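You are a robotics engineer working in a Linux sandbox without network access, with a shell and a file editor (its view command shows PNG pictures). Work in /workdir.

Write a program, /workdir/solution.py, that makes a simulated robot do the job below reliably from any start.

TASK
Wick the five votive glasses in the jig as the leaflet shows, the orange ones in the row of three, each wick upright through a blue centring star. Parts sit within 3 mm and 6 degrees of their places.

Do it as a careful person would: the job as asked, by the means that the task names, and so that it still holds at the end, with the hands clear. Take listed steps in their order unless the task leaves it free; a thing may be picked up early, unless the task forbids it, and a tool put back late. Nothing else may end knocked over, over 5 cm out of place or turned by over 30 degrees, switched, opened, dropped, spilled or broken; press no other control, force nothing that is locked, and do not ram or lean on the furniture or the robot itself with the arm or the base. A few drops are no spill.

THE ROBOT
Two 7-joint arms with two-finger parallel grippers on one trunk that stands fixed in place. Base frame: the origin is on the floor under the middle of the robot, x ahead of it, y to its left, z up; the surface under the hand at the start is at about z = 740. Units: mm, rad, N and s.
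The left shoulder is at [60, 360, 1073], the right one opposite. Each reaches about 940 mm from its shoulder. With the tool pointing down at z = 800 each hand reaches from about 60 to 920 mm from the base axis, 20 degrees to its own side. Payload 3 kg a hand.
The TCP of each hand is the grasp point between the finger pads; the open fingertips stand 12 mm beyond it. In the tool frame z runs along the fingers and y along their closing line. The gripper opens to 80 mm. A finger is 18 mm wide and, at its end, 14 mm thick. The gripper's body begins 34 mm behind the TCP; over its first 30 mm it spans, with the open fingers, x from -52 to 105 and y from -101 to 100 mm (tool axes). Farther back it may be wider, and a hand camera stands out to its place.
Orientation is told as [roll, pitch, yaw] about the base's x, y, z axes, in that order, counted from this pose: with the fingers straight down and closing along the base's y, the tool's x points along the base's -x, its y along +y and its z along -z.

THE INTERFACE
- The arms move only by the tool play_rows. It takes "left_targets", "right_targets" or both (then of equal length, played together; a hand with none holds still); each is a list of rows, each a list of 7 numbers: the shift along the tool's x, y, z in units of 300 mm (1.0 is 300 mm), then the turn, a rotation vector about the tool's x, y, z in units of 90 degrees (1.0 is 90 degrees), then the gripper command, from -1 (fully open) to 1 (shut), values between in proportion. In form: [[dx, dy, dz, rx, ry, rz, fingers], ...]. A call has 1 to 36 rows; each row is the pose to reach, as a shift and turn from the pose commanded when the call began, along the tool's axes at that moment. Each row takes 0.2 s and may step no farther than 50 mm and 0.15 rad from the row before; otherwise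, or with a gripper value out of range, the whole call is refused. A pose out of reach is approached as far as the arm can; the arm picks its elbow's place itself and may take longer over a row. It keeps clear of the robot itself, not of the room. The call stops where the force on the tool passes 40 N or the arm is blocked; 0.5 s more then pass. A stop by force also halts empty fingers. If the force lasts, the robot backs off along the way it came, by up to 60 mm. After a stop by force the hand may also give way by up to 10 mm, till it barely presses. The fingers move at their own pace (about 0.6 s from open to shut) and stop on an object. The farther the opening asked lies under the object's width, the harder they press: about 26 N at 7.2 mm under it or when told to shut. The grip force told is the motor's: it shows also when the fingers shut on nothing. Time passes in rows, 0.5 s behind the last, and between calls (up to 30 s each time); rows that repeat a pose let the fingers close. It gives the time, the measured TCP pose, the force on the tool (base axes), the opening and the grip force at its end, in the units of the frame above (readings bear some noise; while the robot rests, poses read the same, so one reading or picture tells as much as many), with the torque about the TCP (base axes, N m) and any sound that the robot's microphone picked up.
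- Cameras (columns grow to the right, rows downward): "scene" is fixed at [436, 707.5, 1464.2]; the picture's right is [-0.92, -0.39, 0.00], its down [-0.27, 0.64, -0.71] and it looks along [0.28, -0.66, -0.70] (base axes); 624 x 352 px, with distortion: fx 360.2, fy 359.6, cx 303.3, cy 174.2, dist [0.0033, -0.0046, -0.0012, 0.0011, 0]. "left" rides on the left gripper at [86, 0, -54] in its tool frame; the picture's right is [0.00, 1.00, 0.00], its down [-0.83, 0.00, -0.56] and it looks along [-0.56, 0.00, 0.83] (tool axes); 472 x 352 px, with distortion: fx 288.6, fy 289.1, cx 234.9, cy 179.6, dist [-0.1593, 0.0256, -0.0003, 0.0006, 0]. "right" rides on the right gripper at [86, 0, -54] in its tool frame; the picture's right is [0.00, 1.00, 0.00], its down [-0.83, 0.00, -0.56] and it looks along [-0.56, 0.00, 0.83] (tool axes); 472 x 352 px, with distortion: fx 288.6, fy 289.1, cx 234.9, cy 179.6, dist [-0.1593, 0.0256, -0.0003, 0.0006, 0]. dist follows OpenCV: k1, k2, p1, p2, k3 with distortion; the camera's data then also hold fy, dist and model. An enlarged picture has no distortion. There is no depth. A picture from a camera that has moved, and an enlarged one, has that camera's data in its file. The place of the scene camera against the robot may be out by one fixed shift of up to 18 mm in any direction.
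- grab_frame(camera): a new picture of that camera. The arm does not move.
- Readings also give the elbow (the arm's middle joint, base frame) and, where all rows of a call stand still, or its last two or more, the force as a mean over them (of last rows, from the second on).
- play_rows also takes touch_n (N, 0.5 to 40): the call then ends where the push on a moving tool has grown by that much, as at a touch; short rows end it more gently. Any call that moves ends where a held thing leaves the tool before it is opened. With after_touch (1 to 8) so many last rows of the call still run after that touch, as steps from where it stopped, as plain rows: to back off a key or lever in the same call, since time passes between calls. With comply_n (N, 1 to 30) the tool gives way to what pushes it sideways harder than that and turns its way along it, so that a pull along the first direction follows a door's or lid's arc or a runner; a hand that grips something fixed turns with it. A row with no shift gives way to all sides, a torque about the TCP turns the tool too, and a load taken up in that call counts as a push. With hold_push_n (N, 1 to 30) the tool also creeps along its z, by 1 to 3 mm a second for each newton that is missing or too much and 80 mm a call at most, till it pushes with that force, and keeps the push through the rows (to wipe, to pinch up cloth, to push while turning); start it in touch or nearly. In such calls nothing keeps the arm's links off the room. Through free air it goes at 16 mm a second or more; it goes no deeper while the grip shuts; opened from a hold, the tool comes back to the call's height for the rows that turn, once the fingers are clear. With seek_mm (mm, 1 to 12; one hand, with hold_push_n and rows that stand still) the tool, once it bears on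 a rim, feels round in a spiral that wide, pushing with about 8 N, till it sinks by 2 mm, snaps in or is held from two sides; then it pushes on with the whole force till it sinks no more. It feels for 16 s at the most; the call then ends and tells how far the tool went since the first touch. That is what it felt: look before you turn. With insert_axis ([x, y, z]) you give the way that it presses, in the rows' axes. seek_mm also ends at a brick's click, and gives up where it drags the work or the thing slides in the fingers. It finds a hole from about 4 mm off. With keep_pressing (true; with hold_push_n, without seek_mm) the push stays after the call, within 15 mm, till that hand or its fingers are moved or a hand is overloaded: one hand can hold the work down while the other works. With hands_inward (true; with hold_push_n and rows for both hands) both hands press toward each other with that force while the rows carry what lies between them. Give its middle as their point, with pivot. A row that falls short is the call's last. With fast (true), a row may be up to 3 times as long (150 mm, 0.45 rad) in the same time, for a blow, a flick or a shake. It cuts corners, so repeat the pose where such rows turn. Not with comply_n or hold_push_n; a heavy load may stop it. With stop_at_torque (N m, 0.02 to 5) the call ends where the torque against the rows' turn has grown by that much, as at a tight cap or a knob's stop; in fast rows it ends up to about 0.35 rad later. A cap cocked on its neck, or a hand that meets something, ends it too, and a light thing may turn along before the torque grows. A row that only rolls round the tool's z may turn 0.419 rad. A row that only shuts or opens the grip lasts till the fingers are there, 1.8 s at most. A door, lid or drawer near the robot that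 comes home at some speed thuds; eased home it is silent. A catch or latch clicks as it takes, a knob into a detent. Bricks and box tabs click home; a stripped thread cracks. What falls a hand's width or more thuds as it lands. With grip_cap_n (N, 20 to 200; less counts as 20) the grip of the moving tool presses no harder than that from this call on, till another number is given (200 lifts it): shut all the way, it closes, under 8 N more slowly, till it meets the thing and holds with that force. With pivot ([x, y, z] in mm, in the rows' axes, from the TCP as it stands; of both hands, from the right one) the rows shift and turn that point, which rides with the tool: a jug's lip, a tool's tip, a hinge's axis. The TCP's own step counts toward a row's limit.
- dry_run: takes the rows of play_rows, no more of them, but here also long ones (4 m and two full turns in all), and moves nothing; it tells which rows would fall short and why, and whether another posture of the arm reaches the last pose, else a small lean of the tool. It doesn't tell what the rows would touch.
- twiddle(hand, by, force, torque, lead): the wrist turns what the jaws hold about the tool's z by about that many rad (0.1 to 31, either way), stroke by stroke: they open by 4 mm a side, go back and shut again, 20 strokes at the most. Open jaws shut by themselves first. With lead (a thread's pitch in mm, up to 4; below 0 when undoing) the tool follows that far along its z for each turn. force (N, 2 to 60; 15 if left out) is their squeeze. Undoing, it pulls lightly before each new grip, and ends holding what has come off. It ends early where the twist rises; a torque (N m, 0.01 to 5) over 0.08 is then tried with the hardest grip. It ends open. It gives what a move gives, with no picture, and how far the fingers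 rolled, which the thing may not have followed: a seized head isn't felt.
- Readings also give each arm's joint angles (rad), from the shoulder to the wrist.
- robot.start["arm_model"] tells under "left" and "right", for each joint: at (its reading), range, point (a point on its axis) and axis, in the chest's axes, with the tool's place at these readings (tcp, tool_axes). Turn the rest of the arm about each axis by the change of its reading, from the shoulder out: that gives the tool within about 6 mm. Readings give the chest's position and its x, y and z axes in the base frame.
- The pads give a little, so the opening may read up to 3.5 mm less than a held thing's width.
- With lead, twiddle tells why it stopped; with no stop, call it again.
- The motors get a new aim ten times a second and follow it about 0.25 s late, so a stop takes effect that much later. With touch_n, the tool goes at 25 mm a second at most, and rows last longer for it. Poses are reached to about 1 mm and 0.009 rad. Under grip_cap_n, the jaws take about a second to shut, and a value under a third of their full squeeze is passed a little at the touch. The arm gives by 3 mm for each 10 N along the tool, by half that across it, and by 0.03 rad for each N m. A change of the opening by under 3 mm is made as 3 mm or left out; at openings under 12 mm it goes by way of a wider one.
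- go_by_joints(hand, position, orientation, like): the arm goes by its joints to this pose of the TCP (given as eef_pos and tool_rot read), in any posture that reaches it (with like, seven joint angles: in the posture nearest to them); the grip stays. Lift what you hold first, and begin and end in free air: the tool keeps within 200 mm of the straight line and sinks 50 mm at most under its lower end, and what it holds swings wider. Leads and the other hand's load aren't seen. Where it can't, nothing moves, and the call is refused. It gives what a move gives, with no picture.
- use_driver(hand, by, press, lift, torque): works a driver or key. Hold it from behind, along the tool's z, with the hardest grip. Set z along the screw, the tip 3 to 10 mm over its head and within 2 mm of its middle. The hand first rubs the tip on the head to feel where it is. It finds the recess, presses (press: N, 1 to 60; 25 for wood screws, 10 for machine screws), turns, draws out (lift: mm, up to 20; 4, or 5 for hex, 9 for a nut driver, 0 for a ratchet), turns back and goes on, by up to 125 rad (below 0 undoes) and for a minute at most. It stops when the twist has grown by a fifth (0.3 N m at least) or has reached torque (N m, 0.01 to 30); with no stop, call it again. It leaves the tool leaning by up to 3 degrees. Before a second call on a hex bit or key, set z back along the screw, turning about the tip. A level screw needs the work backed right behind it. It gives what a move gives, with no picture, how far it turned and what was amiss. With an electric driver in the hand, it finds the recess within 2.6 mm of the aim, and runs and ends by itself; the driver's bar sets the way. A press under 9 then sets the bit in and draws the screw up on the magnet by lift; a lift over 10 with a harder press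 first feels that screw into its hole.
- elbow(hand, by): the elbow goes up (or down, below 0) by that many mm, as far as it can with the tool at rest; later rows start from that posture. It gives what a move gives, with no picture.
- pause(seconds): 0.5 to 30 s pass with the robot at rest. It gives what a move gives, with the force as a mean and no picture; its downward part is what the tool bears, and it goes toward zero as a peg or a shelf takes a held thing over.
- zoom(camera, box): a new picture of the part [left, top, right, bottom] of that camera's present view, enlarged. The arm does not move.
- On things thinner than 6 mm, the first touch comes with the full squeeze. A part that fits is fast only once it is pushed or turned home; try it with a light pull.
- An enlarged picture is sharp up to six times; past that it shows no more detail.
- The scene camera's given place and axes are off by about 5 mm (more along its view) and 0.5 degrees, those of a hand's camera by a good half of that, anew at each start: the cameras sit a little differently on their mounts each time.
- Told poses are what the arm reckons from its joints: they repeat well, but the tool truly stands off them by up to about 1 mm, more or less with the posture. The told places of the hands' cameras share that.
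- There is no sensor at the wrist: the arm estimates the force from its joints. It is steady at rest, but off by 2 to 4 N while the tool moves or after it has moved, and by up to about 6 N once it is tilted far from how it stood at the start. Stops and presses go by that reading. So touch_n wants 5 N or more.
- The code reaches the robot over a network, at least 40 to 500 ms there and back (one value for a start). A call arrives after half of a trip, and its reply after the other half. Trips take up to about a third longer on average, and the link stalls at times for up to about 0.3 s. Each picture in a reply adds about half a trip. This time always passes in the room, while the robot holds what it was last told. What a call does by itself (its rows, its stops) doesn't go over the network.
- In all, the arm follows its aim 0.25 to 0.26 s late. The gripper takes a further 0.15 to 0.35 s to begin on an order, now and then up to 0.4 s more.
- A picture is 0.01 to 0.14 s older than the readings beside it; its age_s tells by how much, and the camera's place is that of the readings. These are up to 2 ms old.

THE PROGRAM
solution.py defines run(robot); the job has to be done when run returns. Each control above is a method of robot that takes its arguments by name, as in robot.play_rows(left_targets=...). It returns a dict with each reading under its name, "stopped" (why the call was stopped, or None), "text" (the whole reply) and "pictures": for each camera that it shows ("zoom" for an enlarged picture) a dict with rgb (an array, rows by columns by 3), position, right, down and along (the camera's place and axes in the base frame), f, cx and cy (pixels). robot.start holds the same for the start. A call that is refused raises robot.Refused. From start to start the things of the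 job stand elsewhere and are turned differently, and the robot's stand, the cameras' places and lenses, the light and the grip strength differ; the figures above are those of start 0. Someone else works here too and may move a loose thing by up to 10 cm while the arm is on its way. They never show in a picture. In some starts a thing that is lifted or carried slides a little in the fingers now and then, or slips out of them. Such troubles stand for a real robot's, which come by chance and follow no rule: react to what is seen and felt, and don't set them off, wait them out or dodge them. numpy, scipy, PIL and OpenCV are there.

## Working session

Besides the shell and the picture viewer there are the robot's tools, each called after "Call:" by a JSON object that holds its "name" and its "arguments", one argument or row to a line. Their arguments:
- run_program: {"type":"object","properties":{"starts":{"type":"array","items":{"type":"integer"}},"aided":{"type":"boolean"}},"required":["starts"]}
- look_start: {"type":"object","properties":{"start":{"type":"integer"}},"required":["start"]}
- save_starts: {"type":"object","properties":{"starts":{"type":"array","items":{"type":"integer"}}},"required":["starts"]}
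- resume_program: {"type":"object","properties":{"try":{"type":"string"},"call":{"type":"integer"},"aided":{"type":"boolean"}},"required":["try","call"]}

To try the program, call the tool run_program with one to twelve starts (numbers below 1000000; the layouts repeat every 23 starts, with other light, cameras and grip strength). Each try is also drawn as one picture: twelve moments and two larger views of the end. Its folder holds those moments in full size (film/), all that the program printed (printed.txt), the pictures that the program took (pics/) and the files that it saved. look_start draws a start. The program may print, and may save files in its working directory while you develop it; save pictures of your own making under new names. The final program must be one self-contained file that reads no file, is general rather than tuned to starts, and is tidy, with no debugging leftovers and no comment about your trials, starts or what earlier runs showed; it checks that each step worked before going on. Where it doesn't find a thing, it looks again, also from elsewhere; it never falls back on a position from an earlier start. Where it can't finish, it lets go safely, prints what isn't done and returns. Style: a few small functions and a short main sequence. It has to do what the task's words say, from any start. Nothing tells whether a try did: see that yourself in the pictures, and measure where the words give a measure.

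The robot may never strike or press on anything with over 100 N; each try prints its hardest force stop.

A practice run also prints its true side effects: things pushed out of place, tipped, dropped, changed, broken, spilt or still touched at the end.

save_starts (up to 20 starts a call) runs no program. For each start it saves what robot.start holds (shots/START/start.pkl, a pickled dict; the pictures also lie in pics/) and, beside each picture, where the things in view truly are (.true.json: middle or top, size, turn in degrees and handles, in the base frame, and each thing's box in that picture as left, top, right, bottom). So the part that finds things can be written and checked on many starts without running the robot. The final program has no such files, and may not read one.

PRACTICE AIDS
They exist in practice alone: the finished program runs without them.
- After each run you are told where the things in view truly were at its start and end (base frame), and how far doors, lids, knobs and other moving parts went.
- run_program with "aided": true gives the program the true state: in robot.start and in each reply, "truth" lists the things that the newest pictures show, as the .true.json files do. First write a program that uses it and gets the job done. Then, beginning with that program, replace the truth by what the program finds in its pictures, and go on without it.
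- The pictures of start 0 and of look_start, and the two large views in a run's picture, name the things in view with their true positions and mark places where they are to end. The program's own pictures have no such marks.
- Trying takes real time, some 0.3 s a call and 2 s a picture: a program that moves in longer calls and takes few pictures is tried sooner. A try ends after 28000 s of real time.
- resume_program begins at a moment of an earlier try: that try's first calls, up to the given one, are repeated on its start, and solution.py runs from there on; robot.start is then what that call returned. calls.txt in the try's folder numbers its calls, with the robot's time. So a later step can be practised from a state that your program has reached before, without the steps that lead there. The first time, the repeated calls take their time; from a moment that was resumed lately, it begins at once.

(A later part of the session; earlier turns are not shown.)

```bash
cd /workdir; cat src/a*.py src/b*.py src/c*.py
```

```text
"""Wick five votive glasses in a jig: first the glasses, then a wick into each, then a star over each wick.

The hand cameras find everything by fitting models of the parts to their pictures. Each pocket is inspected before
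and after every move, and whatever is missing or askew there decides the next move. Units are mm, rad and N.
The job itself is at the end of the file.
"""
import contextlib
import itertools
from dataclasses import dataclass, replace
from functools import cached_property

import cv2
import numpy as np
from scipy import ndimage, optimize
from scipy.spatial.transform import Rotation

UP = np.array([0.0, 0.0, 1.0])
POINTING_DOWN = np.diag([-1.0, 1.0, -1.0])
TABLE, BOARD = 740.0, 754.0


class Trouble(Exception):
    """A step did not go as planned."""


# ---------------------------------------------------------------- geometry

def norm(v):
    return np.linalg.norm(v, axis=-1)


def unit(v):
    v = np.asarray(v, float)
    return v / np.maximum(norm(v), 1e-9)[..., None]


def dot(a, b):
    return np.sum(a * b, axis=-1)


def turn(vector):
    """Rotation matrices from rotation vectors."""
    vector = np.array(vector, float)
    return Rotation.from_rotvec(vector.reshape(-1, 3)).as_matrix().reshape(vector.shape + (3,))


def yawed(angle):
    return turn(np.multiply.outer(angle, UP))


def swing(a, b):
    """The shortest rotation vector that takes direction a to direction b."""
    axis = np.cross(a, b) + [1e-8, 0, 0]
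    return unit(axis) * np.arctan2(norm(axis), dot(a, b))[..., None]


def wrap(angle, period=2 * np.pi):
    return (angle + period / 2) % period - period / 2


def grid(*axes):
    """All combinations of the values, as one flat array per axis."""
    return [a.ravel() for a in np.meshgrid(*axes, indexing="ij")]


def circle(radius, z, count=32):
    angle = np.arange(count) * 2 * np.pi / count
    return np.c_[radius * np.cos(angle), radius * np.sin(angle), np.full(count, float(z))]


def block(xs, ys, zs):
    return np.stack(grid(xs, ys, zs), axis=1).astype(float)


@dataclass
class Pose:
    """A position p and axes R; both may have leading dimensions to hold many poses."""
    p: np.ndarray
    R: np.ndarray

    def __matmul__(self, other):
        return Pose(self.p + (self.R @ other.p[..., None])[..., 0], self.R @ other.R)

    def __getitem__(self, index):
        return Pose(self.p[index], self.R[index])

    def inverse(self):
        back = np.swapaxes(self.R, -1, -2)
        return Pose(-(back @ self.p[..., None])[..., 0], back)

    def carry(self, points):
        return self.p[..., None, :] + points @ np.swapaxes(self.R, -1, -2)

    def shifted(self, shift):
        return Pose(self.p + shift, self.R)

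    def nudged(self, step):
        """Shifted by step[:3] and turned by step[3:], along and about its own axes."""
        return self @ Pose(np.asarray(step[:3], float), turn(step[3:]))

    def levelled(self):
        """Spun about its own z until its y is level."""
        return Pose(self.p, yawed(np.arctan2(self.axis[1], self.axis[0])) @ turn([0, np.radians(self.tilt), 0]))

    @property
    def axis(self):
        return self.R[..., 2]

    @property
    def tilt(self):
        return np.degrees(np.arccos(np.clip(self.axis[..., 2], -1, 1)))


def hand_axes(yaw, pitch=0.0):
    """Tool axes pointing down; a positive pitch points the fingers away from the camera's side."""
    return yawed(yaw) @ turn(np.multiply.outer(pitch, [0.0, -1.0, 0.0])) @ POINTING_DOWN


def blend(start, goal, shares, long_way=False, bow=0.0):
    """Tool poses along a straight line; lean and yaw change separately.
    Halfway, the fingers point by bow more toward the robot."""
    leans = [swing(-UP, pose.axis) for pose in (start, goal)]
    plumb = [turn(-lean) @ pose.R @ POINTING_DOWN for lean, pose in zip(leans, (start, goal))]
    first, last = (np.arctan2(R[1, 0], R[0, 0]) for R in plumb)
    change = wrap(last - first)
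    change -= long_way * np.copysign(2 * np.pi, change)
    share = np.asarray(shares)[:, None]
    lean = leans[0] + share * (leans[1] - leans[0]) + np.sin(np.pi * share) * [0, bow, 0]
    return Pose(start.p + share * (goal.p - start.p), turn(lean) @ hand_axes(first + share[:, 0] * change))


# ---------------------------------------------------------------- the things

def slab(length, width, bottom, top, corner=13.5):
    """The outline points of a plate with rounded corners."""
    outline = circle(corner, bottom)
    outline[:, :2] += np.sign(outline[:, :2] + 1e-9) * [length / 2 - corner, width / 2 - corner]
    return np.r_[outline, outline + (top - bottom) * UP]


def cylinder(radius, bottom, top):
    return np.r_[circle(radius, bottom), circle(radius, top)]


def star_pieces():
    """The hub of a star, its three arms, and the foot under each arm."""
    arm = block([-4, 4], [0, 28.8], [7, 10])
    foot = np.r_[block([-4, 4], [25.8, 28.8], [7]), block([-4, 4], [27.6, 28.8], [0])]
    return [cylinder(9, 7, 21)] + [piece @ R.T for R in yawed(THIRDS) for piece in (arm, foot)]


@dataclass(eq=False)
class Kind:
    """A sort of thing. Its frame has the origin in the middle of its foot, with z up."""
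    name: str
    colour: str             # the picture layer in which it stands out
    pieces: list            # its convex pieces
    height: float
    radius: float = 0.0
    tone: tuple = (0, 0)    # the range of that layer that counts as its colour
    width: float = 0.0      # across the place where it is gripped
    grips: tuple = ()       # heights at which it may be gripped
    seat: float = 0.0       # height of its foot when it is in the jig
    sag: float = 0.0        # how far it can slide down in the fingers and still be held


THIRDS = np.radians([0, 120, 240])
JIG = Kind("jig", "warm", [slab(280, 160, 4.5, 29.7)], 30, tone=(0.48, 0.8))
TRAY = Kind("board", "warm", [slab(280, 240, 3, 14)], 14, tone=(0.17, 9))
ORANGE = Kind("orange glass", "orange", [np.r_[circle(23.3, 0), cylinder(24.8, 1.6, 59.8)]], 60,
              radius=25, tone=(0.52, 9), width=50, grips=(42, 30, 18), seat=756.5, sag=28)
GREEN = replace(ORANGE, name="green glass", colour="green", tone=(0.12, 9))
WICK = Kind("wick", "warm", [cylinder(10, 0, 2), cylinder(1.1, 2, 82)], 82,
            radius=10, width=2.2, grips=(74, 56, 40, 30), seat=763, sag=18)
STAR = Kind("star", "blue", star_pieces(), 21, radius=29, tone=(0.3, 9), width=18, grips=(24.5,), seat=810, sag=8)
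GLASSES = (ORANGE, GREEN)

POCKETS = np.array([[-94, 36, 0], [0, 36, 0], [94, 36, 0], [-47, -40, 0], [47, -40, 0]], float)
STACKS = 3 * [(ORANGE, WICK, STAR)] + 2 * [(GREEN, WICK, STAR)]


@dataclass(eq=False)
class Part:
    kind: Kind
    pose: Pose
    seen_by: object = None  # the hand that has measured it from close by
    seated: bool = False    # whether it was seen to sit properly in its pocket

    @property
    def middle(self):
        return self.pose.p + self.pose.axis * self.kind.height / 2

    def overlaps(self, other):
        """Whether the two are sightings of one and the same part."""
        span = 45 if self.kind is WICK and min(self.pose.tilt, other.pose.tilt) > 45 else 1.2 * self.kind.radius + 5
        return self.kind is other.kind and norm((self.middle - other.middle)[:2]) < span


# ---------------------------------------------------------------- seeing

FINGER = np.r_[block([-10, 10], [-1, 15], [13, -8]), block([-14, 14], [5, 45], [-30])]
QUARTER_TURN = np.array([[0.0, -1.0], [1.0, 0.0]])
WAX = np.float32([0.1, -0.15])
ANYHOW = np.eye(6)
ON_THE_LEVEL = ANYHOW[[0, 1, 5]]
NOT_AT_ALL = ANYHOW[:0]


class View:
    """An undistorted picture, with the pose of the hand that took it. The fingers are blanked out."""

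    def __init__(self, hand, picture):
        self.hand, self.tool = hand, hand.pose
        self.f, self.centre = picture["f"], np.array([picture["cx"], picture["cy"]])
        self.raw = np.log(cv2.GaussianBlur(picture["rgb"].astype(np.float32), (0, 0), 0.7) + 3)
        for side in (-1, 1):
            finger = self.project(self.tool.carry((FINGER + [0, hand.width / 2, 0]) * [1, side, 1]))
            cv2.fillConvexPoly(self.raw, cv2.convexHull(finger.astype(np.int32)), [np.nan] * 3)

    @cached_property
    def layers(self):
        red, green, blue = np.moveaxis(self.raw - self.hand.grey, -1, 0)
        r, b = red - green, blue - green
        return {"light": green, "all": np.dstack([green, 2 * r, 2 * b]), "warm": r - b,
                "orange": np.clip(np.minimum(1.5 * r, -3 * b), 0, 0.66),
                "green": np.clip(np.minimum(-1.5 * r - 0.6 * b, -2 * b), -0.3, 0.25),
                "blue": np.minimum(b - r, -3 * r)}

    @property
    def camera(self):
        return self.tool @ self.hand.mount

    def project(self, points):
        local = self.camera.inverse().carry(points)
        return local[..., :2] / np.maximum(local[..., 2:], 1) * self.f + self.centre

    def scale(self, points):
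        """Pixels to a millimetre at these points."""
        return self.f / np.maximum(dot(points - self.camera.p, self.camera.axis), 20)


def sample(image, pixels):
    """The image's values at the pixels; NaN outside it."""
    flat = pixels.reshape(-1, 2).astype(np.float32)
    rows = np.resize(flat, (len(flat) // 1000 + 1, 1000, 2))
    values = cv2.remap(image, rows, None, cv2.INTER_LINEAR, borderValue=[np.nan] * 3)
    return values.reshape(-1, *image.shape[2:])[:len(flat)].reshape(pixels.shape[:-1] + image.shape[2:])


def agreed(values, share=0.5):
    """A quantile over the views (first axis) that leaves out those that do not see the place."""
    seen = np.isfinite(values).sum(axis=0)
    rank = np.floor(share * np.maximum(seen - 1, 0)).astype(int)
    return np.take_along_axis(np.sort(values, axis=0), rank[None], axis=0)[0], seen


def falling(image):
    """A gauge for edges across which the image's value falls."""
    return lambda pixels, normals: sample(image, pixels - normals) - sample(image, pixels + normals)


def contrast(image):
    """A gauge for edges of any colours."""
    return lambda pixels, normals: norm(falling(image)(pixels, normals)) / 2


def ridge(image, half_width, tint=None):
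    """A gauge for thin lines that differ from what lies on both sides; if a tint is given, toward that tint."""
    def gauge(pixels, normals):
        middle, left, right = (sample(image, pixels + side * normals * half_width) for side in (0, -1, 1))
        alike = np.maximum(dot(unit(middle - left), unit(middle - right)), 0)
        strength = np.minimum(norm(middle - left), norm(middle - right)) * alike
        if tint is None:
            return strength
        middle, left, right = (norm(colour[..., 1:] - tint) for colour in (middle, left, right))
        return strength * (middle < 0.8 * np.minimum(left, right) + 0.04)
    return gauge


def stem_gauge(view, point):
    return ridge(view.layers["all"], 1.3 * view.scale(point) + 1.5, WAX)


def silhouette(view, pose, pieces):
    """Model points along the outline of some convex pieces, with their outward normals in the picture."""
    cover, points, normals = np.zeros(view.raw.shape[:2], np.float32), [], []
    for piece in pieces:
        pixels = view.project(pose.carry(piece))
        hull = cv2.convexHull(pixels.astype(np.float32), returnPoints=False)[:, 0]
        cv2.fillConvexPoly(cover, np.round(pixels[hull] * 16).astype(np.int32), 1, shift=4)
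        hull = np.append(hull, hull[0])
        sides = np.diff(pixels[hull], axis=0)
        along = np.r_[0, np.cumsum(norm(sides))]
        place = np.interp(np.arange(0, along[-1] - 0.1, max(4, along[-1] / 300)), along, np.arange(len(hull)))
        side, share = place.astype(int), place[:, None] % 1
        points.append(piece[hull[side]] * (1 - share) + piece[hull[side + 1]] * share)
        normals.append(unit(sides[side]) @ QUARTER_TURN)
    points, normals = np.concatenate(points), np.concatenate(normals)
    outside = sample(cover, view.project(pose.carry(points)) + 2.5 * normals) < 0.1
    return points[outside], normals[outside]


def across(view, pose, points, tangents):
    """Normals in the picture of a model curve."""
    return unit(view.project(pose.carry(points + tangents)) - view.project(pose.carry(points))) @ QUARTER_TURN


def ring(view, pose, radius, z, centre=(0, 0, 0)):
    points = circle(radius, z, 48)
    return points + centre, across(view, pose, points + centre, np.cross(UP, points) * 0.01)


def features(view, kind, pose):
    """What shows of a thing: groups of model points, their normals, and a gauge for such an edge."""
    if kind is WICK:
        stem, tip = np.outer(np.arange(8, 81, 0.5), UP), np.outer([82] * 12, UP)
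        stem = stem[(stem[:, 2] > 68) | ~(sample(view.layers["blue"], view.project(pose.carry(stem))) > STAR.tone[0])]
        gauge, wood_grain = stem_gauge(view, pose.p), np.interp(view.scale(pose.p), [0.7, 1.3], [0.02, 0.08])
        yield stem, across(view, pose, stem, UP), lambda pixels, normals: gauge(pixels, normals) - wood_grain
        yield tip, across(view, pose, tip, UP) @ QUARTER_TURN, contrast(view.layers["all"])
        yield *ring(view, pose, 10, 2), contrast(view.layers["all"])
        return
    points, normals = silhouette(view, pose, kind.pieces)
    sunk = kind in GLASSES and norm(view.hand.jig.carry(POCKETS) + 17 * UP - pose.p).min() < 20
    shown = points[:, 2] > (45 if sunk else -1)
    yield points[shown], normals[shown], falling(view.layers[kind.colour])
    if sunk:
        yield *ring(view, pose, 23.6, 59.5), ridge(view.layers["all"], 1.8 * view.scale(pose.p + 60 * pose.axis))
    if kind is JIG:
        eye = pose.inverse().carry(view.camera.p[None])[0]
        for pocket, (z, way) in itertools.product(POCKETS, ((28.3, 1), (17.2, -1))):
            points, normals = ring(view, pose, 25.25, z, pocket)
            wall_shows = dot(points - eye, unit((points - pocket) * [1, 1, 0])) / eye[2] * view.scale(pose.p) > 0.35
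            yield points[wall_shows], way * normals[wall_shows], falling(view.layers["light"])


def trace(view, kind, pose, reach):
    """Search across the model's edges. Gives the points that have a match, their normals, the matching pixels,
    and the number of points that the picture covers."""
    span = max(reach * view.scale(pose.p), 2)
    steps = np.linspace(-span, span, 33)
    found, covered = [], 0
    for points, normals, gauge in features(view, kind, pose):
        pixels = view.project(pose.carry(points))[:, None] + steps[:, None] * normals[:, None]
        response = gauge(pixels, normals[:, None])
        covered += np.isfinite(response[:, 16]).sum()
        best = np.argmax(np.nan_to_num(response) * np.exp(-0.4 * (steps / span) ** 2), axis=1)
        rows = np.arange(len(points))
        match = np.isfinite(response[:, 16]) & (response[rows, best] > 0.04)
        found.append(np.c_[points, normals, pixels[rows, best]][match])
    found = np.concatenate(found)
    return found[:, :3], found[:, 3:5], found[:, 5:], covered


def fit(views, kind, pose, reaches=(6, 3, 1.5, 1), freedom=ANYHOW, calibrate=False):
    """Fit a thing's edges to the views, and give its pose and the share of its edges that were confirmed.
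    The rows of freedom are the shifts and turns that it may make. With calibrate, the camera's mount is fitted too."""
    hand, middle = views[0].hand, UP * kind.height / 2
    lever = np.repeat([1, 1 / max(kind.height, kind.radius, 100 * calibrate)], 3)
    for reach in reaches:
        traces = [trace(view, kind, pose, reach) for view in views]
        scales = [view.scale(pose.p) for view in views]
        mount = hand.mount

        def moved(x):
            step = x[:len(freedom)] @ freedom * lever
            R = turn(step[3:]) @ pose.R
            if calibrate:
                hand.mount = mount.nudged(x[-6:] * lever)
            return Pose(pose.p + (pose.R - R) @ middle + step[:3], R)

        def misses(x):
            trial = moved(x)
            offsets = [dot(view.project(trial.carry(points)) - pixels, normals) / scale
                       for view, scale, (points, normals, pixels, _) in zip(views, scales, traces)]
            return np.concatenate(offsets + [0.1 * x])

        result = optimize.least_squares(misses, np.zeros(len(freedom) + 6 * calibrate), loss="cauchy",
                                        f_scale=reach / 3, ftol=1e-3, max_nfev=12)
        pose = moved(result.x)
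    confirmed = np.sum(np.abs(result.fun[:len(result.fun) - len(result.x)]) < 0.6 * reaches[-1])
    return pose, confirmed / max(sum(t[3] for t in traces), 60)


def mouth_evidence(views, pose):
    """How clearly a glass's inner rim and inner floor show, inside its outline, where this pose would put them."""
    total = 0.0
    for view, (radius, z) in itertools.product(views, ((22.5, 60), (21.3, 11))):
        points, normals = ring(view, pose, radius, z)
        pixels, scale = view.project(pose.carry(points)), view.scale(pose.p)
        outline = cv2.convexHull(view.project(pose.carry(ORANGE.pieces[0])).astype(np.float32))
        inside = np.array([cv2.pointPolygonTest(outline, tuple(pixel), True) > 2 * scale for pixel in pixels])
        steps = np.nan_to_num(falling(view.layers["all"])(pixels, normals * scale)) * inside[:, None]
        total += np.minimum(norm(ndimage.median_filter(steps, size=(9, 1), mode="wrap")), 0.15).mean()
    return total
```

```bash
cd /workdir; cat src/d*.py src/e*.py src/f*.py
```

```text
# ---------------------------------------------------------------- finding things

CELL = 3.0
XS, YS = np.arange(280, 1100, CELL), np.arange(-640, 800, CELL)
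GROUND = np.stack(np.meshgrid(XS, YS, [0.0], indexing="ij"), axis=-1)[:, :, 0]


def toned(view, kind):
    """1 where the picture has the thing's colour, 0 elsewhere, NaN behind the fingers."""
    layer = view.layers[kind.colour]
    return ((layer > kind.tone[0]) & (layer < kind.tone[1])) + 0 * layer


def find_slabs(views, kind, count):
    """Poses of the jig or the boards, by sliding their shape over a plan view."""
    tone, _ = agreed(np.array([sample(toned(v, kind), v.project(GROUND + UP * (TABLE + kind.height))) for v in views]))
    tone = np.nan_to_num(2 * tone - 1)
    offsets = block(*[np.arange(-67, 68) * CELL] * 2, [0]).reshape(135, 135, 3)
    yaws, scores = np.radians(np.arange(0, 180, 3)), []
    for yaw in yaws:
        beyond = np.max((np.abs(offsets @ yawed(yaw)) - kind.pieces[0].max(axis=0))[..., :2], axis=-1)
        scores.append(cv2.filter2D(tone, -1, np.float32((beyond < 0) - 2.0 * ((beyond >= 0) & (beyond < 16)))))
    scores, slabs = np.array(scores), []
    for _ in range(count):
        k, i, j = np.unravel_index(np.argmax(scores), scores.shape)
        slabs.append(Pose(GROUND[i, j] + TABLE * UP, yawed(yaws[k])))
        scores[:, norm(GROUND - GROUND[i, j]) < 240] = -np.inf
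    return slabs


def leaflet_end(views, edge):
    """The y at which the leaflet begins, behind this point of a board's far edge, going by its first brown picture."""
    strip = edge + block(np.arange(40, 100, 6), np.arange(0, 150, 5), [0])
    warmth, _ = agreed(np.array([sample(view.layers["warm"], view.project(strip)) for view in views]), 0.7)
    return min(strip[warmth > 0.3, 1], default=edge[1]) - 35


def peaks(points, scores, least, apart):
    """The best points, strongest first, no two of them closer than apart in plan."""
    keep = scores > least
    points, found = points[keep][np.argsort(-scores[keep])], []
    while len(points):
        found.append(points[0])
        points = points[norm((points - points[0])[:, :2]) > apart]
    return found


def guesses(kind, middle, axis=UP):
    """Poses to start a fit from, for a part seen round this point."""
    if kind is WICK:
        ways = [way for way in (axis, -axis) if way[2] > -0.5]
        return [Pose(middle - length * way, turn(swing(UP, way))) for way in ways for length in (41, 31, 51)]
    if kind is STAR:
        tilts, headings = grid([0, np.pi], np.radians(np.arange(0, 120, 20)))
    else:
        tilts, headings = (angles[7:] for angles in grid(np.radians([0, 35, 80]), np.radians(np.arange(0, 360, 45))))
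    return [Pose(middle - R[:, 2] * kind.height / 2, R) for R in yawed(headings) @ turn(np.outer(tilts, [1, 0, 0]))]


def find_blobs(views, kind, points):
    """Guesses for each of those points that lie deep inside the thing's colour in the views."""
    covers = []
    for view in views:
        tone = toned(view, kind)
        blur = min(0.3 * kind.width * view.scale(view.camera.p * [1, 1, 0] + BOARD * UP), 20)
        covers.append(sample(cv2.GaussianBlur(np.nan_to_num(tone), (0, 0), blur) + 0 * tone, view.project(points)))
    cover, seen = agreed(np.array(covers), 0.3)
    score = (cover + np.nansum(covers, axis=0) / np.maximum(seen, 1)) / 2
    return [guesses(kind, spot) for spot in peaks(points, score * (seen > 1), 0.3, 44)]


def find_stems(views, points, axes):
    """Guesses for each of those points through which a thin pale line runs along one of the axes in the views."""
    scores = []
    for axis in axes:
        strengths = []
        for view in views:
            pixels, local = np.moveaxis(np.indices(view.raw.shape[:2])[::-1], 0, -1), axis @ view.camera.R
            normals = unit(view.f * local[:2] - (pixels - view.centre) * local[2]) @ QUARTER_TURN
            lines = stem_gauge(view, view.camera.p * [1, 1, 0] + BOARD * UP)(pixels, normals)
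            lines = cv2.GaussianBlur(np.minimum(lines, 0.15), (0, 0), 0.8)
            along = [sample(lines, view.project(points + step * axis)) for step in range(-28, 36, 7)]
            strengths.append(np.mean(along, axis=0))
        strength, seen = agreed(np.array(strengths))
        scores.append(np.nan_to_num(strength) * (seen > 1))
    spots = peaks(np.c_[points, np.asarray(axes)[np.argmax(scores, axis=0)]], np.max(scores, axis=0), 0.015, 25)
    return [guesses(WICK, spot[:3], spot[3:]) for spot in spots[:8]]


def recognise(views, kind, starts, freedom=ANYHOW):
    """The best fit from several starting poses, with a glass turned so that its mouth is where it shows."""
    fits = [fit(views, kind, start, (10, 6, 3, 1.5), freedom) for start in starts]
    pose, quality = fit(views, kind, max(fits, key=lambda f: f[1])[0], (2, 1, 1), freedom)
    if kind in GLASSES:
        turned = fit(views, kind, pose.nudged([0, 0, 60, np.pi, 0, 0]), (1,), freedom)[0]
        pose = max(pose, turned, key=lambda p: mouth_evidence(views, p))
    return pose if kind is STAR else pose.levelled(), quality


def find_parts(views, kind, ground):
    """All that looks like such a part over these points of the ground, as (part, quality), the clearest first."""
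    if kind is WICK:
        groups = find_stems(views, ground + 41 * UP, [UP])
        groups += find_stems(views, ground + 6 * UP, circle(1, 0, 24)[:12])[:3]
    else:
        heights = kind.height / 2 + np.arange(-11, 50 if kind is STAR else 12, 7)
        groups = find_blobs(views, kind, np.concatenate([ground + height * UP for height in heights]))
    fits = [recognise(showing(views, starts[0].p), kind, starts) for starts in groups]
    return [(Part(kind, pose), quality) for pose, quality in sorted(fits, key=lambda entry: -entry[1])]


def showing(views, point):
    """The views that show the point; all of them if none does."""
    return [view for view in views if np.isfinite(sample(view.raw, view.project(point[None]))).all()] or views


def sits(kind, pose, place):
    """Whether a part in this pose counts as sitting at the place."""
    offset, spin = pose.p - place.p, np.arctan2(*(place.R.T @ pose.R)[1::-1, 0])
    aside, above = (3.5, 4.5) if kind in GLASSES else (2, 2.5)
    aligned = kind is not STAR or abs(np.degrees(wrap(spin, THIRDS[1]))) < 4.5
    return aligned and norm(offset[:2]) < aside and abs(offset[2]) < above and pose.tilt < 4


def find_at(views, kind, place):
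    """The part that stands at its place in the jig, or askew close to it; None if there is none."""
    freedom, least, least_askew = {WICK: (2, 0.38, 0.72), STAR: (6, 0.6, 0.6)}.get(kind, (3, 0.3, 0.5))
    pose, quality = fit(views, kind, place, (5, 3, 1.5, 1, 1), ANYHOW[:freedom])
    if quality > least:
        return Part(kind, pose, views[0].hand, sits(kind, pose, place))
    ways = circle(1, 0, 12)
    if kind is WICK:
        starts = [place.shifted(11 * way) for way in ways[::2]]
    else:
        starts = guesses(kind, place.p + (kind.height / 2 + 8) * UP)[:6]
    starts += [Pose(place.p + 4 * UP - 0.12 * way, turn(0.006 * np.cross(UP, way)) @ place.R)
               for way in kind.height * ways]
    pose, quality = recognise(views, kind, starts)
    return Part(kind, pose, views[0].hand, sits(kind, pose, place)) if quality > least_askew else None


# ---------------------------------------------------------------- one arm

SHUT, EMPTY, RELEASE = 0.0, 0.75, 12.0
REST = {"left": (440.0, 530.0, 1100.0), "right": (620.0, -320.0, 1110.0)}


class Hand:
    """One arm with its gripper and camera."""

    def __init__(self, robot, side):
        self.robot, self.side, self.lens = robot, side, robot.start["pictures"][side]
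        model = robot.start["arm_model"][side]
        self.shoulder = np.add(robot.start["chest position"], model["point"][0])
        self.roll_sense = np.sign(np.dot(model["axis"][6], model["tool_axes"][2]))
        self.roll_range = model["range"][6]
        self.sign = np.sign(self.shoulder[1])
        self.note(robot.start)
        lens_axes = Rotation.from_matrix(np.c_[self.lens["right"], self.lens["down"], self.lens["along"]]).as_matrix()
        self.told_mount = self.mount = self.pose.inverse() @ Pose(np.array(self.lens["position"]), lens_axes)
        self.crossing = 90.0 if side == "left" else 300.0   # how far past the middle it stays clear of the resting hand
        self.opening = 80.0     # as last ordered
        self.grey = 0.0         # the camera's colour cast
        self.wall = 525.0 if side == "right" else 770.0     # how far out the wall or the shelf stands on this side
        self.jig = None         # where this hand sees the jig
        self.load = None        # the part that it holds, posed in the tool's frame
        self.source = None      # where that part was taken from
        self.failures = []      # grasps that came to nothing

    def note(self, reply):
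        """Keep this arm's readings from a reply."""
        axes = Rotation.from_euler("xyz", reply[self.side + "_tool_rot"]).as_matrix() @ POINTING_DOWN
        self.pose = Pose(np.array(reply[self.side + "_eef_pos"], float), axes)
        self.width, self.joints = reply[self.side + "_width"], list(reply[self.side + "_joint angles"])

    def posture(self, poses):
        """The span from shoulder to wrist, how far out the elbow stands, and the wrist's twist, bend and roll."""
        upper, fore, z = 326.6, 392.7, poses.axis
        flange = poses.p - 207 * z - self.shoulder
        forearm = flange
        for _ in range(7):
            outward = unit(forearm - dot(forearm, z)[..., None] * z)
            wrist = flange - 88 * outward
            span, level = norm(wrist), unit(wrist * [1, 1, 0])
            dip = np.arccos(np.clip((span ** 2 + fore ** 2 - upper ** 2) / (2 * span * fore), -1, 1))
            slope = (np.arcsin(wrist[..., 2] / span) - dip - 0.212)[..., None]
            forearm = np.cos(slope) * level + np.sin(slope) * UP
        twist = np.arccos(np.clip(dot(np.cross(outward, z), np.cross(UP, level)), -1, 1))
        roll = self.roll_sense * np.arctan2(dot(poses.R[..., 1], outward), -dot(poses.R[..., 0], outward))
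        ahead = dot(wrist, level) - fore * np.cos(slope[..., 0] + 0.212)
        elbow = abs(self.shoulder[1]) + np.maximum(self.sign * ahead * level[..., 1], 82.5 - ahead)
        bend = np.arctan2(dot(forearm, outward), dot(forearm, z))
        return span, elbow, twist, bend, wrap(roll - np.mean(self.roll_range))

    def strain(self, poses):
        """How awkward the poses are for the arm; infinite where they are out of reach."""
        span, elbow, twist, bend, roll = self.posture(poses)
        outward = self.sign * poses.p[..., 1]
        outmost = np.maximum(outward + 250 * np.maximum(-self.sign * poses.axis[..., 1] - 0.2, 0), elbow)
        spares = np.array([(outward + self.crossing) / 30, (self.wall - outmost - 133) / 30,
                           (705 - span) / 70, (span - 280) / 60, 1.95 - twist, (bend - 0.25) / 0.3, (2.8 - bend) / 0.4,
                           (np.ptp(self.roll_range) / 2 - np.abs(roll) - 0.25) / 0.7])
        cost = 2 * np.sum(np.maximum(1 - spares, 0) ** 2, axis=0) + 0.03 * roll ** 2
        return np.where(spares.min(axis=0) > 0, cost, np.inf)

    def path(self, start, goal, shares):
        """Poses on the way to the goal, turning so that the wrist neither runs out of roll nor straightens."""
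        def cost(way):
            poses = blend(start, goal, np.linspace(0, 1, 25), *way)
            rolled = np.abs(np.diff(self.posture(poses)[-1])).sum()
            return rolled + np.minimum(self.strain(poses), 30).mean() + 2 * way[1]

        bows = (0, 0.25, 0.5, 0.75) if norm(goal.axis - start.axis) > 0.3 else (0,)
        return blend(start, goal, shares, *min(itertools.product((False, True), bows), key=cost))

    def play(self, path, **options):
        """Move through the poses, and tell why the arm stopped short, if it did."""
        local = self.pose.inverse() @ path
        rows = np.c_[local.p / 300, Rotation.from_matrix(local.R).as_rotvec() / (np.pi / 2),
                     np.full(len(local.p), 1 - self.opening / 40)]
        reply = self.robot.play_rows(**{self.side + "_targets": rows.tolist()}, **options)
        self.note(reply)
        if self.load and (self.width < EMPTY or "left the tool" in str(reply["stopped"])):
            lost, self.load = self.load, None
            raise Trouble(f"the {lost.kind.name} has slipped out of the fingers")
        return reply["stopped"]

    def glide(self, goal, step=40.0, **options):
        """Move in a straight line, starting and ending gently. Gives None, or why the arm stopped short."""
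        turns = self.path(self.pose, goal, np.linspace(0, 1, 25)).R
        angle = 24 * Rotation.from_matrix(np.swapaxes(turns[:-1], 1, 2) @ turns[1:]).magnitude().max()
        count = int(max(norm(goal.p - self.pose.p) / step, angle / 0.12)) + 3
        pace = np.minimum(np.minimum(np.arange(count) + 1, count - np.arange(count)), 2.5)
        path = self.path(self.pose, goal, np.cumsum(pace) / pace.sum())
        for rows in np.array_split(np.arange(count), count // (36 if options else 13) + 1):
            stopped = self.play(path[rows], **options)
            if stopped:
                return stopped
            if abs(self.joints[2]) > 0.3 and not options:
                self.square_elbow()

    def square_elbow(self):
        """The elbow wanders sideways as the hand rolls, and a wall is near: bring it back over the arm."""
        like = [self.joints[0] + self.joints[2], self.joints[1], 0.0, *self.joints[3:]]
        angles = Rotation.from_matrix(self.pose.R @ POINTING_DOWN).as_euler("xyz")
        with contextlib.suppress(self.robot.Refused):
            self.note(self.robot.go_by_joints(hand=self.side, position=self.pose.p.tolist(),
                                              orientation=angles.tolist(), like=like))

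    def move(self, goal, step=40.0, **options):
        """Glide to the goal and make sure of having arrived."""
        stopped = self.glide(goal, step, **options)
        if not stopped and norm(goal.p - self.pose.p) > 2.5:
            stopped = self.glide(goal, step, **options)
        if stopped or norm(goal.p - self.pose.p) > 5:
            raise Trouble(f"the {self.side} hand stopped short: {stopped or 'out of reach'}")

    def wiggle(self, radius):
        """Press down and go round a small circle, so that the held thing finds its way into a hole."""
        path = self.pose[None][[0] * 13].shifted(np.r_[circle(radius, 0, 10), np.zeros((3, 3))])
        self.play(path, hold_push_n=12, insert_axis=(-UP @ self.pose.R).tolist())

    def touch_down(self, depth):
        """Sink slowly by depth, then ease off by as much as the hand was held back."""
        goal = self.pose.shifted(-depth * UP)
        self.play(blend(self.pose, goal, np.linspace(0.1, 1, 10)))
        self.play(self.pose[None].shifted(self.pose.p - goal.p + 0.2 * UP))

    def grip(self, opening):
        self.opening = opening
        self.play(self.pose[None][[0] * 3])

    def release(self):
        self.load = None
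        self.grip(self.width + RELEASE)

    def picture(self, point=None, radius=None):
        """The camera's whole view, or an enlarged one of what lies within radius of a point."""
        size = np.array(self.lens["rgb"].shape[1::-1])
        half = centre = size / 2
        if point is not None:
            x, y, depth = (self.pose @ self.told_mount).inverse().carry(point[None])[0]
            ray = np.array([x, y]) / depth
            bent = ray * np.polyval([self.lens["dist"][1], self.lens["dist"][0], 1], ray @ ray)
            half = half * np.clip(radius * self.lens["f"] / depth / half[1], 1 / 6, 1)
            centre = np.clip(bent * self.lens["f"] + [self.lens["cx"], self.lens["cy"]], half, size - half)
        box = np.round(np.r_[centre - half, centre + half]).astype(int).tolist()
        return View(self, self.robot.zoom(camera=self.side, box=box)["pictures"]["zoom"])


# ---------------------------------------------------------------- planning

APPROACH = 45.0
SPINS = np.radians(np.arange(0, 360, 15))
HAND_BODY = np.r_[block([-25, -8, 8, 25], np.linspace(-100, 100, 13), [-34]),
                  block([-32, 32], np.linspace(-100, 100, 9), [-65, -100]),
                  block([-52], [-35, -12, 12, 35], [-40, -60, -80]),
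                  block([50, 72, 91], [-14, 0, 14], [-45]), block([109], [-14, 0, 14], [-69]),
                  np.concatenate([circle(50, z, 10) for z in (-130, -180, -230, -280)])]
FINGER_POINTS = np.r_[block([-9, 0, 9], [0, 7, 14], [12]), block([-10, 10], [0, 18], [-5]),
                      block([-12, 12], [25], [-23])]


def cells(points):
    """Where points lie in a height map."""
    return (points[..., :2] - [XS[0], YS[0]]) / CELL


def stamp(heights, points):
    """Raise the height map under a convex thing to the thing's top."""
    cover = np.zeros(heights.shape, np.uint8)
    cv2.fillConvexPoly(cover, cv2.convexHull(np.round(cells(points)[:, ::-1]).astype(np.int32)), 1)
    heights[cover > 0] = np.maximum(heights[cover > 0], points[:, 2].max())


class Relief:
    """A height map of everything that a hand has to keep clear of."""

    def __init__(self, ground, parts=()):
        heights = ground.copy()
        for part in parts:
            for piece in [cylinder(6, 0, 82), WICK.pieces[0]] if part.kind is WICK else part.kind.pieces:
                stamp(heights, part.pose.carry(piece))
        self.widened = {margin: cv2.dilate(heights, cv2.getStructuringElement(cv2.MORPH_ELLIPSE, (2 * margin + 1,) * 2))
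                        for margin in (0, 1, 3, 7)}

    def height(self, points, margin=0):
        """The height under the points, with everything widened by so many cells."""
        index = np.clip(np.round(cells(points)).astype(int), 0, [len(XS) - 1, len(YS) - 1])
        return self.widened[margin][index[..., 0], index[..., 1]]

    def clearance(self, points, margin):
        return np.min(points[..., 2] - self.height(points, margin), axis=-1)

    def crowding(self, tools, opening):
        """The cost of having the hand at these poses; infinite where it would touch something."""
        points = tools.carry(hand_points(opening))
        tight, loose = self.clearance(points, 1), self.clearance(points, 3)
        return np.where(tight > 1, 0.3 * np.clip(6 - loose, 0, 8), np.inf)


def hand_points(opening):
    """Points on the outside of the gripper and its camera, in the tool's frame."""
    finger = FINGER_POINTS + [0, opening / 2, 0]
    return np.r_[HAND_BODY, finger, finger * [1, -1, 1]]


def effort(hand, tools, relief, opening):
    """The cost of working at these tool poses: reach, lean and nearness to other things."""
    cost = hand.strain(tools) + ((180 - tools.tilt) / 25) ** 2 + (tools.R[..., 2, 1] / 0.25) ** 2
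    possible = np.isfinite(cost)
    cost[possible] += relief.crowding(tools[possible], opening)
    return cost


def backed_off(tools, distance):
    return tools.shifted(-distance * tools.axis)


class Grip:
    """A way of holding a part: tool poses in its frame, by style (rows) and by spin about its axis (columns)."""

    def __init__(self, width, slack, styles, costs=0.0, spins=SPINS):
        self.width, self.opening, self.costs = width, width + slack, np.reshape(costs, (-1, 1))
        self.poses = Pose(np.zeros((len(spins), 3)), yawed(spins)) @ styles[:, None]


def waist_grip(kind, slack):
    """The fingers close across the part's axis."""
    steepest, shallowest = {STAR: (40, 3), WICK: (90, 12)}.get(kind, (140, 6))
    pitches, backs = np.radians(np.arange(-steepest, steepest + 1, 10)), np.arange(0, shallowest + 1, 3)
    pitch, height, back = grid(pitches, kind.grips, backs)
    styles = backed_off(Pose(np.outer(height, UP), hand_axes(0 * pitch, pitch)), back[:, None])
    fits_in = styles.inverse().carry(np.concatenate(kind.pieces))[..., 2].min(axis=1) > -31
    bite = (12 - back) * np.abs(np.sin(pitch)) + 9 * np.abs(np.cos(pitch))
    costs = 0.2 * back + (kind is WICK) * (0.02 * (kind.height - height) + np.maximum(7 - bite, 0) ** 2)
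    return Grip(kind.width, slack, styles[fits_in], costs[fits_in])


def end_grip(glass):
    """The fingers close on a glass's foot and rim."""
    axes = hand_axes(0.0, np.pi / 2) @ yawed([np.pi / 2, -np.pi / 2])
    return Grip(glass.height, 14, Pose(np.array([[-21, 0, glass.height / 2]] * 2), axes))


def arm_grip():
    """The fingers close on one arm of a star from underneath, and leave its hub free for the other hand."""
    pitch, side, back = grid(np.radians(np.arange(-20, 71, 10)), [np.pi / 2, -np.pi / 2], [6, 9, 12])
    styles = backed_off(Pose(np.array([0, 21, 8.5]), turn(np.outer(pitch, [1, 0, 0])) @ yawed(side)), back[:, None])
    leaves_room = styles.carry(HAND_BODY)[..., 2].max(axis=1) < 40
    return Grip(8, 12, styles[leaves_room], ((pitch / 0.35) ** 2 + (back / 6) ** 2)[leaves_room], THIRDS)


def best_grasp(hand, part, grip, goals, relief):
    """The cheapest grasp with which the hand can take the part and put it at one of the goals, or None."""
    tools = part.pose @ grip.poses
    costs = grip.costs + effort(hand, tools, relief, grip.opening) + 0.2 * hand.strain(tools.shifted(100 * UP))
    costs += 0.3 * effort(hand, backed_off(tools, APPROACH), relief, grip.opening)
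    for failure in hand.failures:
        costs += 5 * (norm(tools.p - failure.p) < 15) * (np.sum(tools.R * failure.R, axis=(-2, -1)) > 2.8)
    if part.kind is not STAR:
        costs[costs > costs.min(axis=1, keepdims=True)] = np.inf
    best = (np.inf, None)
    for index in zip(*np.unravel_index(np.argsort(costs, axis=None), costs.shape)):
        if costs[index] >= best[0]:
            break
        grasp = grip.poses[index]
        cost = costs[index] + np.min(effort(hand, goals @ grasp, relief, grip.width + RELEASE), initial=np.inf)
        best = min(best, (cost, grasp), key=lambda b: b[0])
    return best[1]


def viewpoints(hand, point, distance, count, relief):
    """Tool poses from which the camera sees the point from well-separated directions."""
    yaw, pitch, aside = grid(SPINS, [-0.3, -0.1, 0.1, 0.3, 0.5], [0, 0.3])
    axes = hand_axes(yaw, pitch)
    lens = hand.mount.p + (hand.mount.axis + aside[:, None] * hand.mount.R[:, 1]) * distance
    tools = Pose(point - (axes @ lens[..., None])[..., 0], axes)
    sight = unit((tools @ hand.mount).p - point)
    hidden = relief.clearance(point + sight[:, None] * np.arange(60, distance, 10)[:, None], 3) < 8
    costs = hand.strain(tools) + 3 * hidden + 3 * aside + 2 * pitch ** 2 + 10 * (sight[:, 2] - 0.85) ** 2
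    costs[relief.clearance(tools.carry(hand_points(80)), 7) < 20] = np.inf
    roll, chosen = hand.posture(tools)[-1], []
    for _ in range(count):
        near = sum(np.maximum(0.7 - norm(sight - sight[k]), 0) ** 2 for k in chosen)
        far = np.abs(roll - (roll[chosen[-1]] if chosen else hand.posture(hand.pose)[-1]))
        chosen.append(np.argmin(costs + 25 * near + 0.15 * far))
    if not np.isfinite(costs[chosen]).all():
        raise Trouble(f"the {hand.side} hand cannot look there")
    return [tools[k] for k in sorted(chosen, key=lambda k: abs(roll[k] - roll[chosen[0]]))]
```

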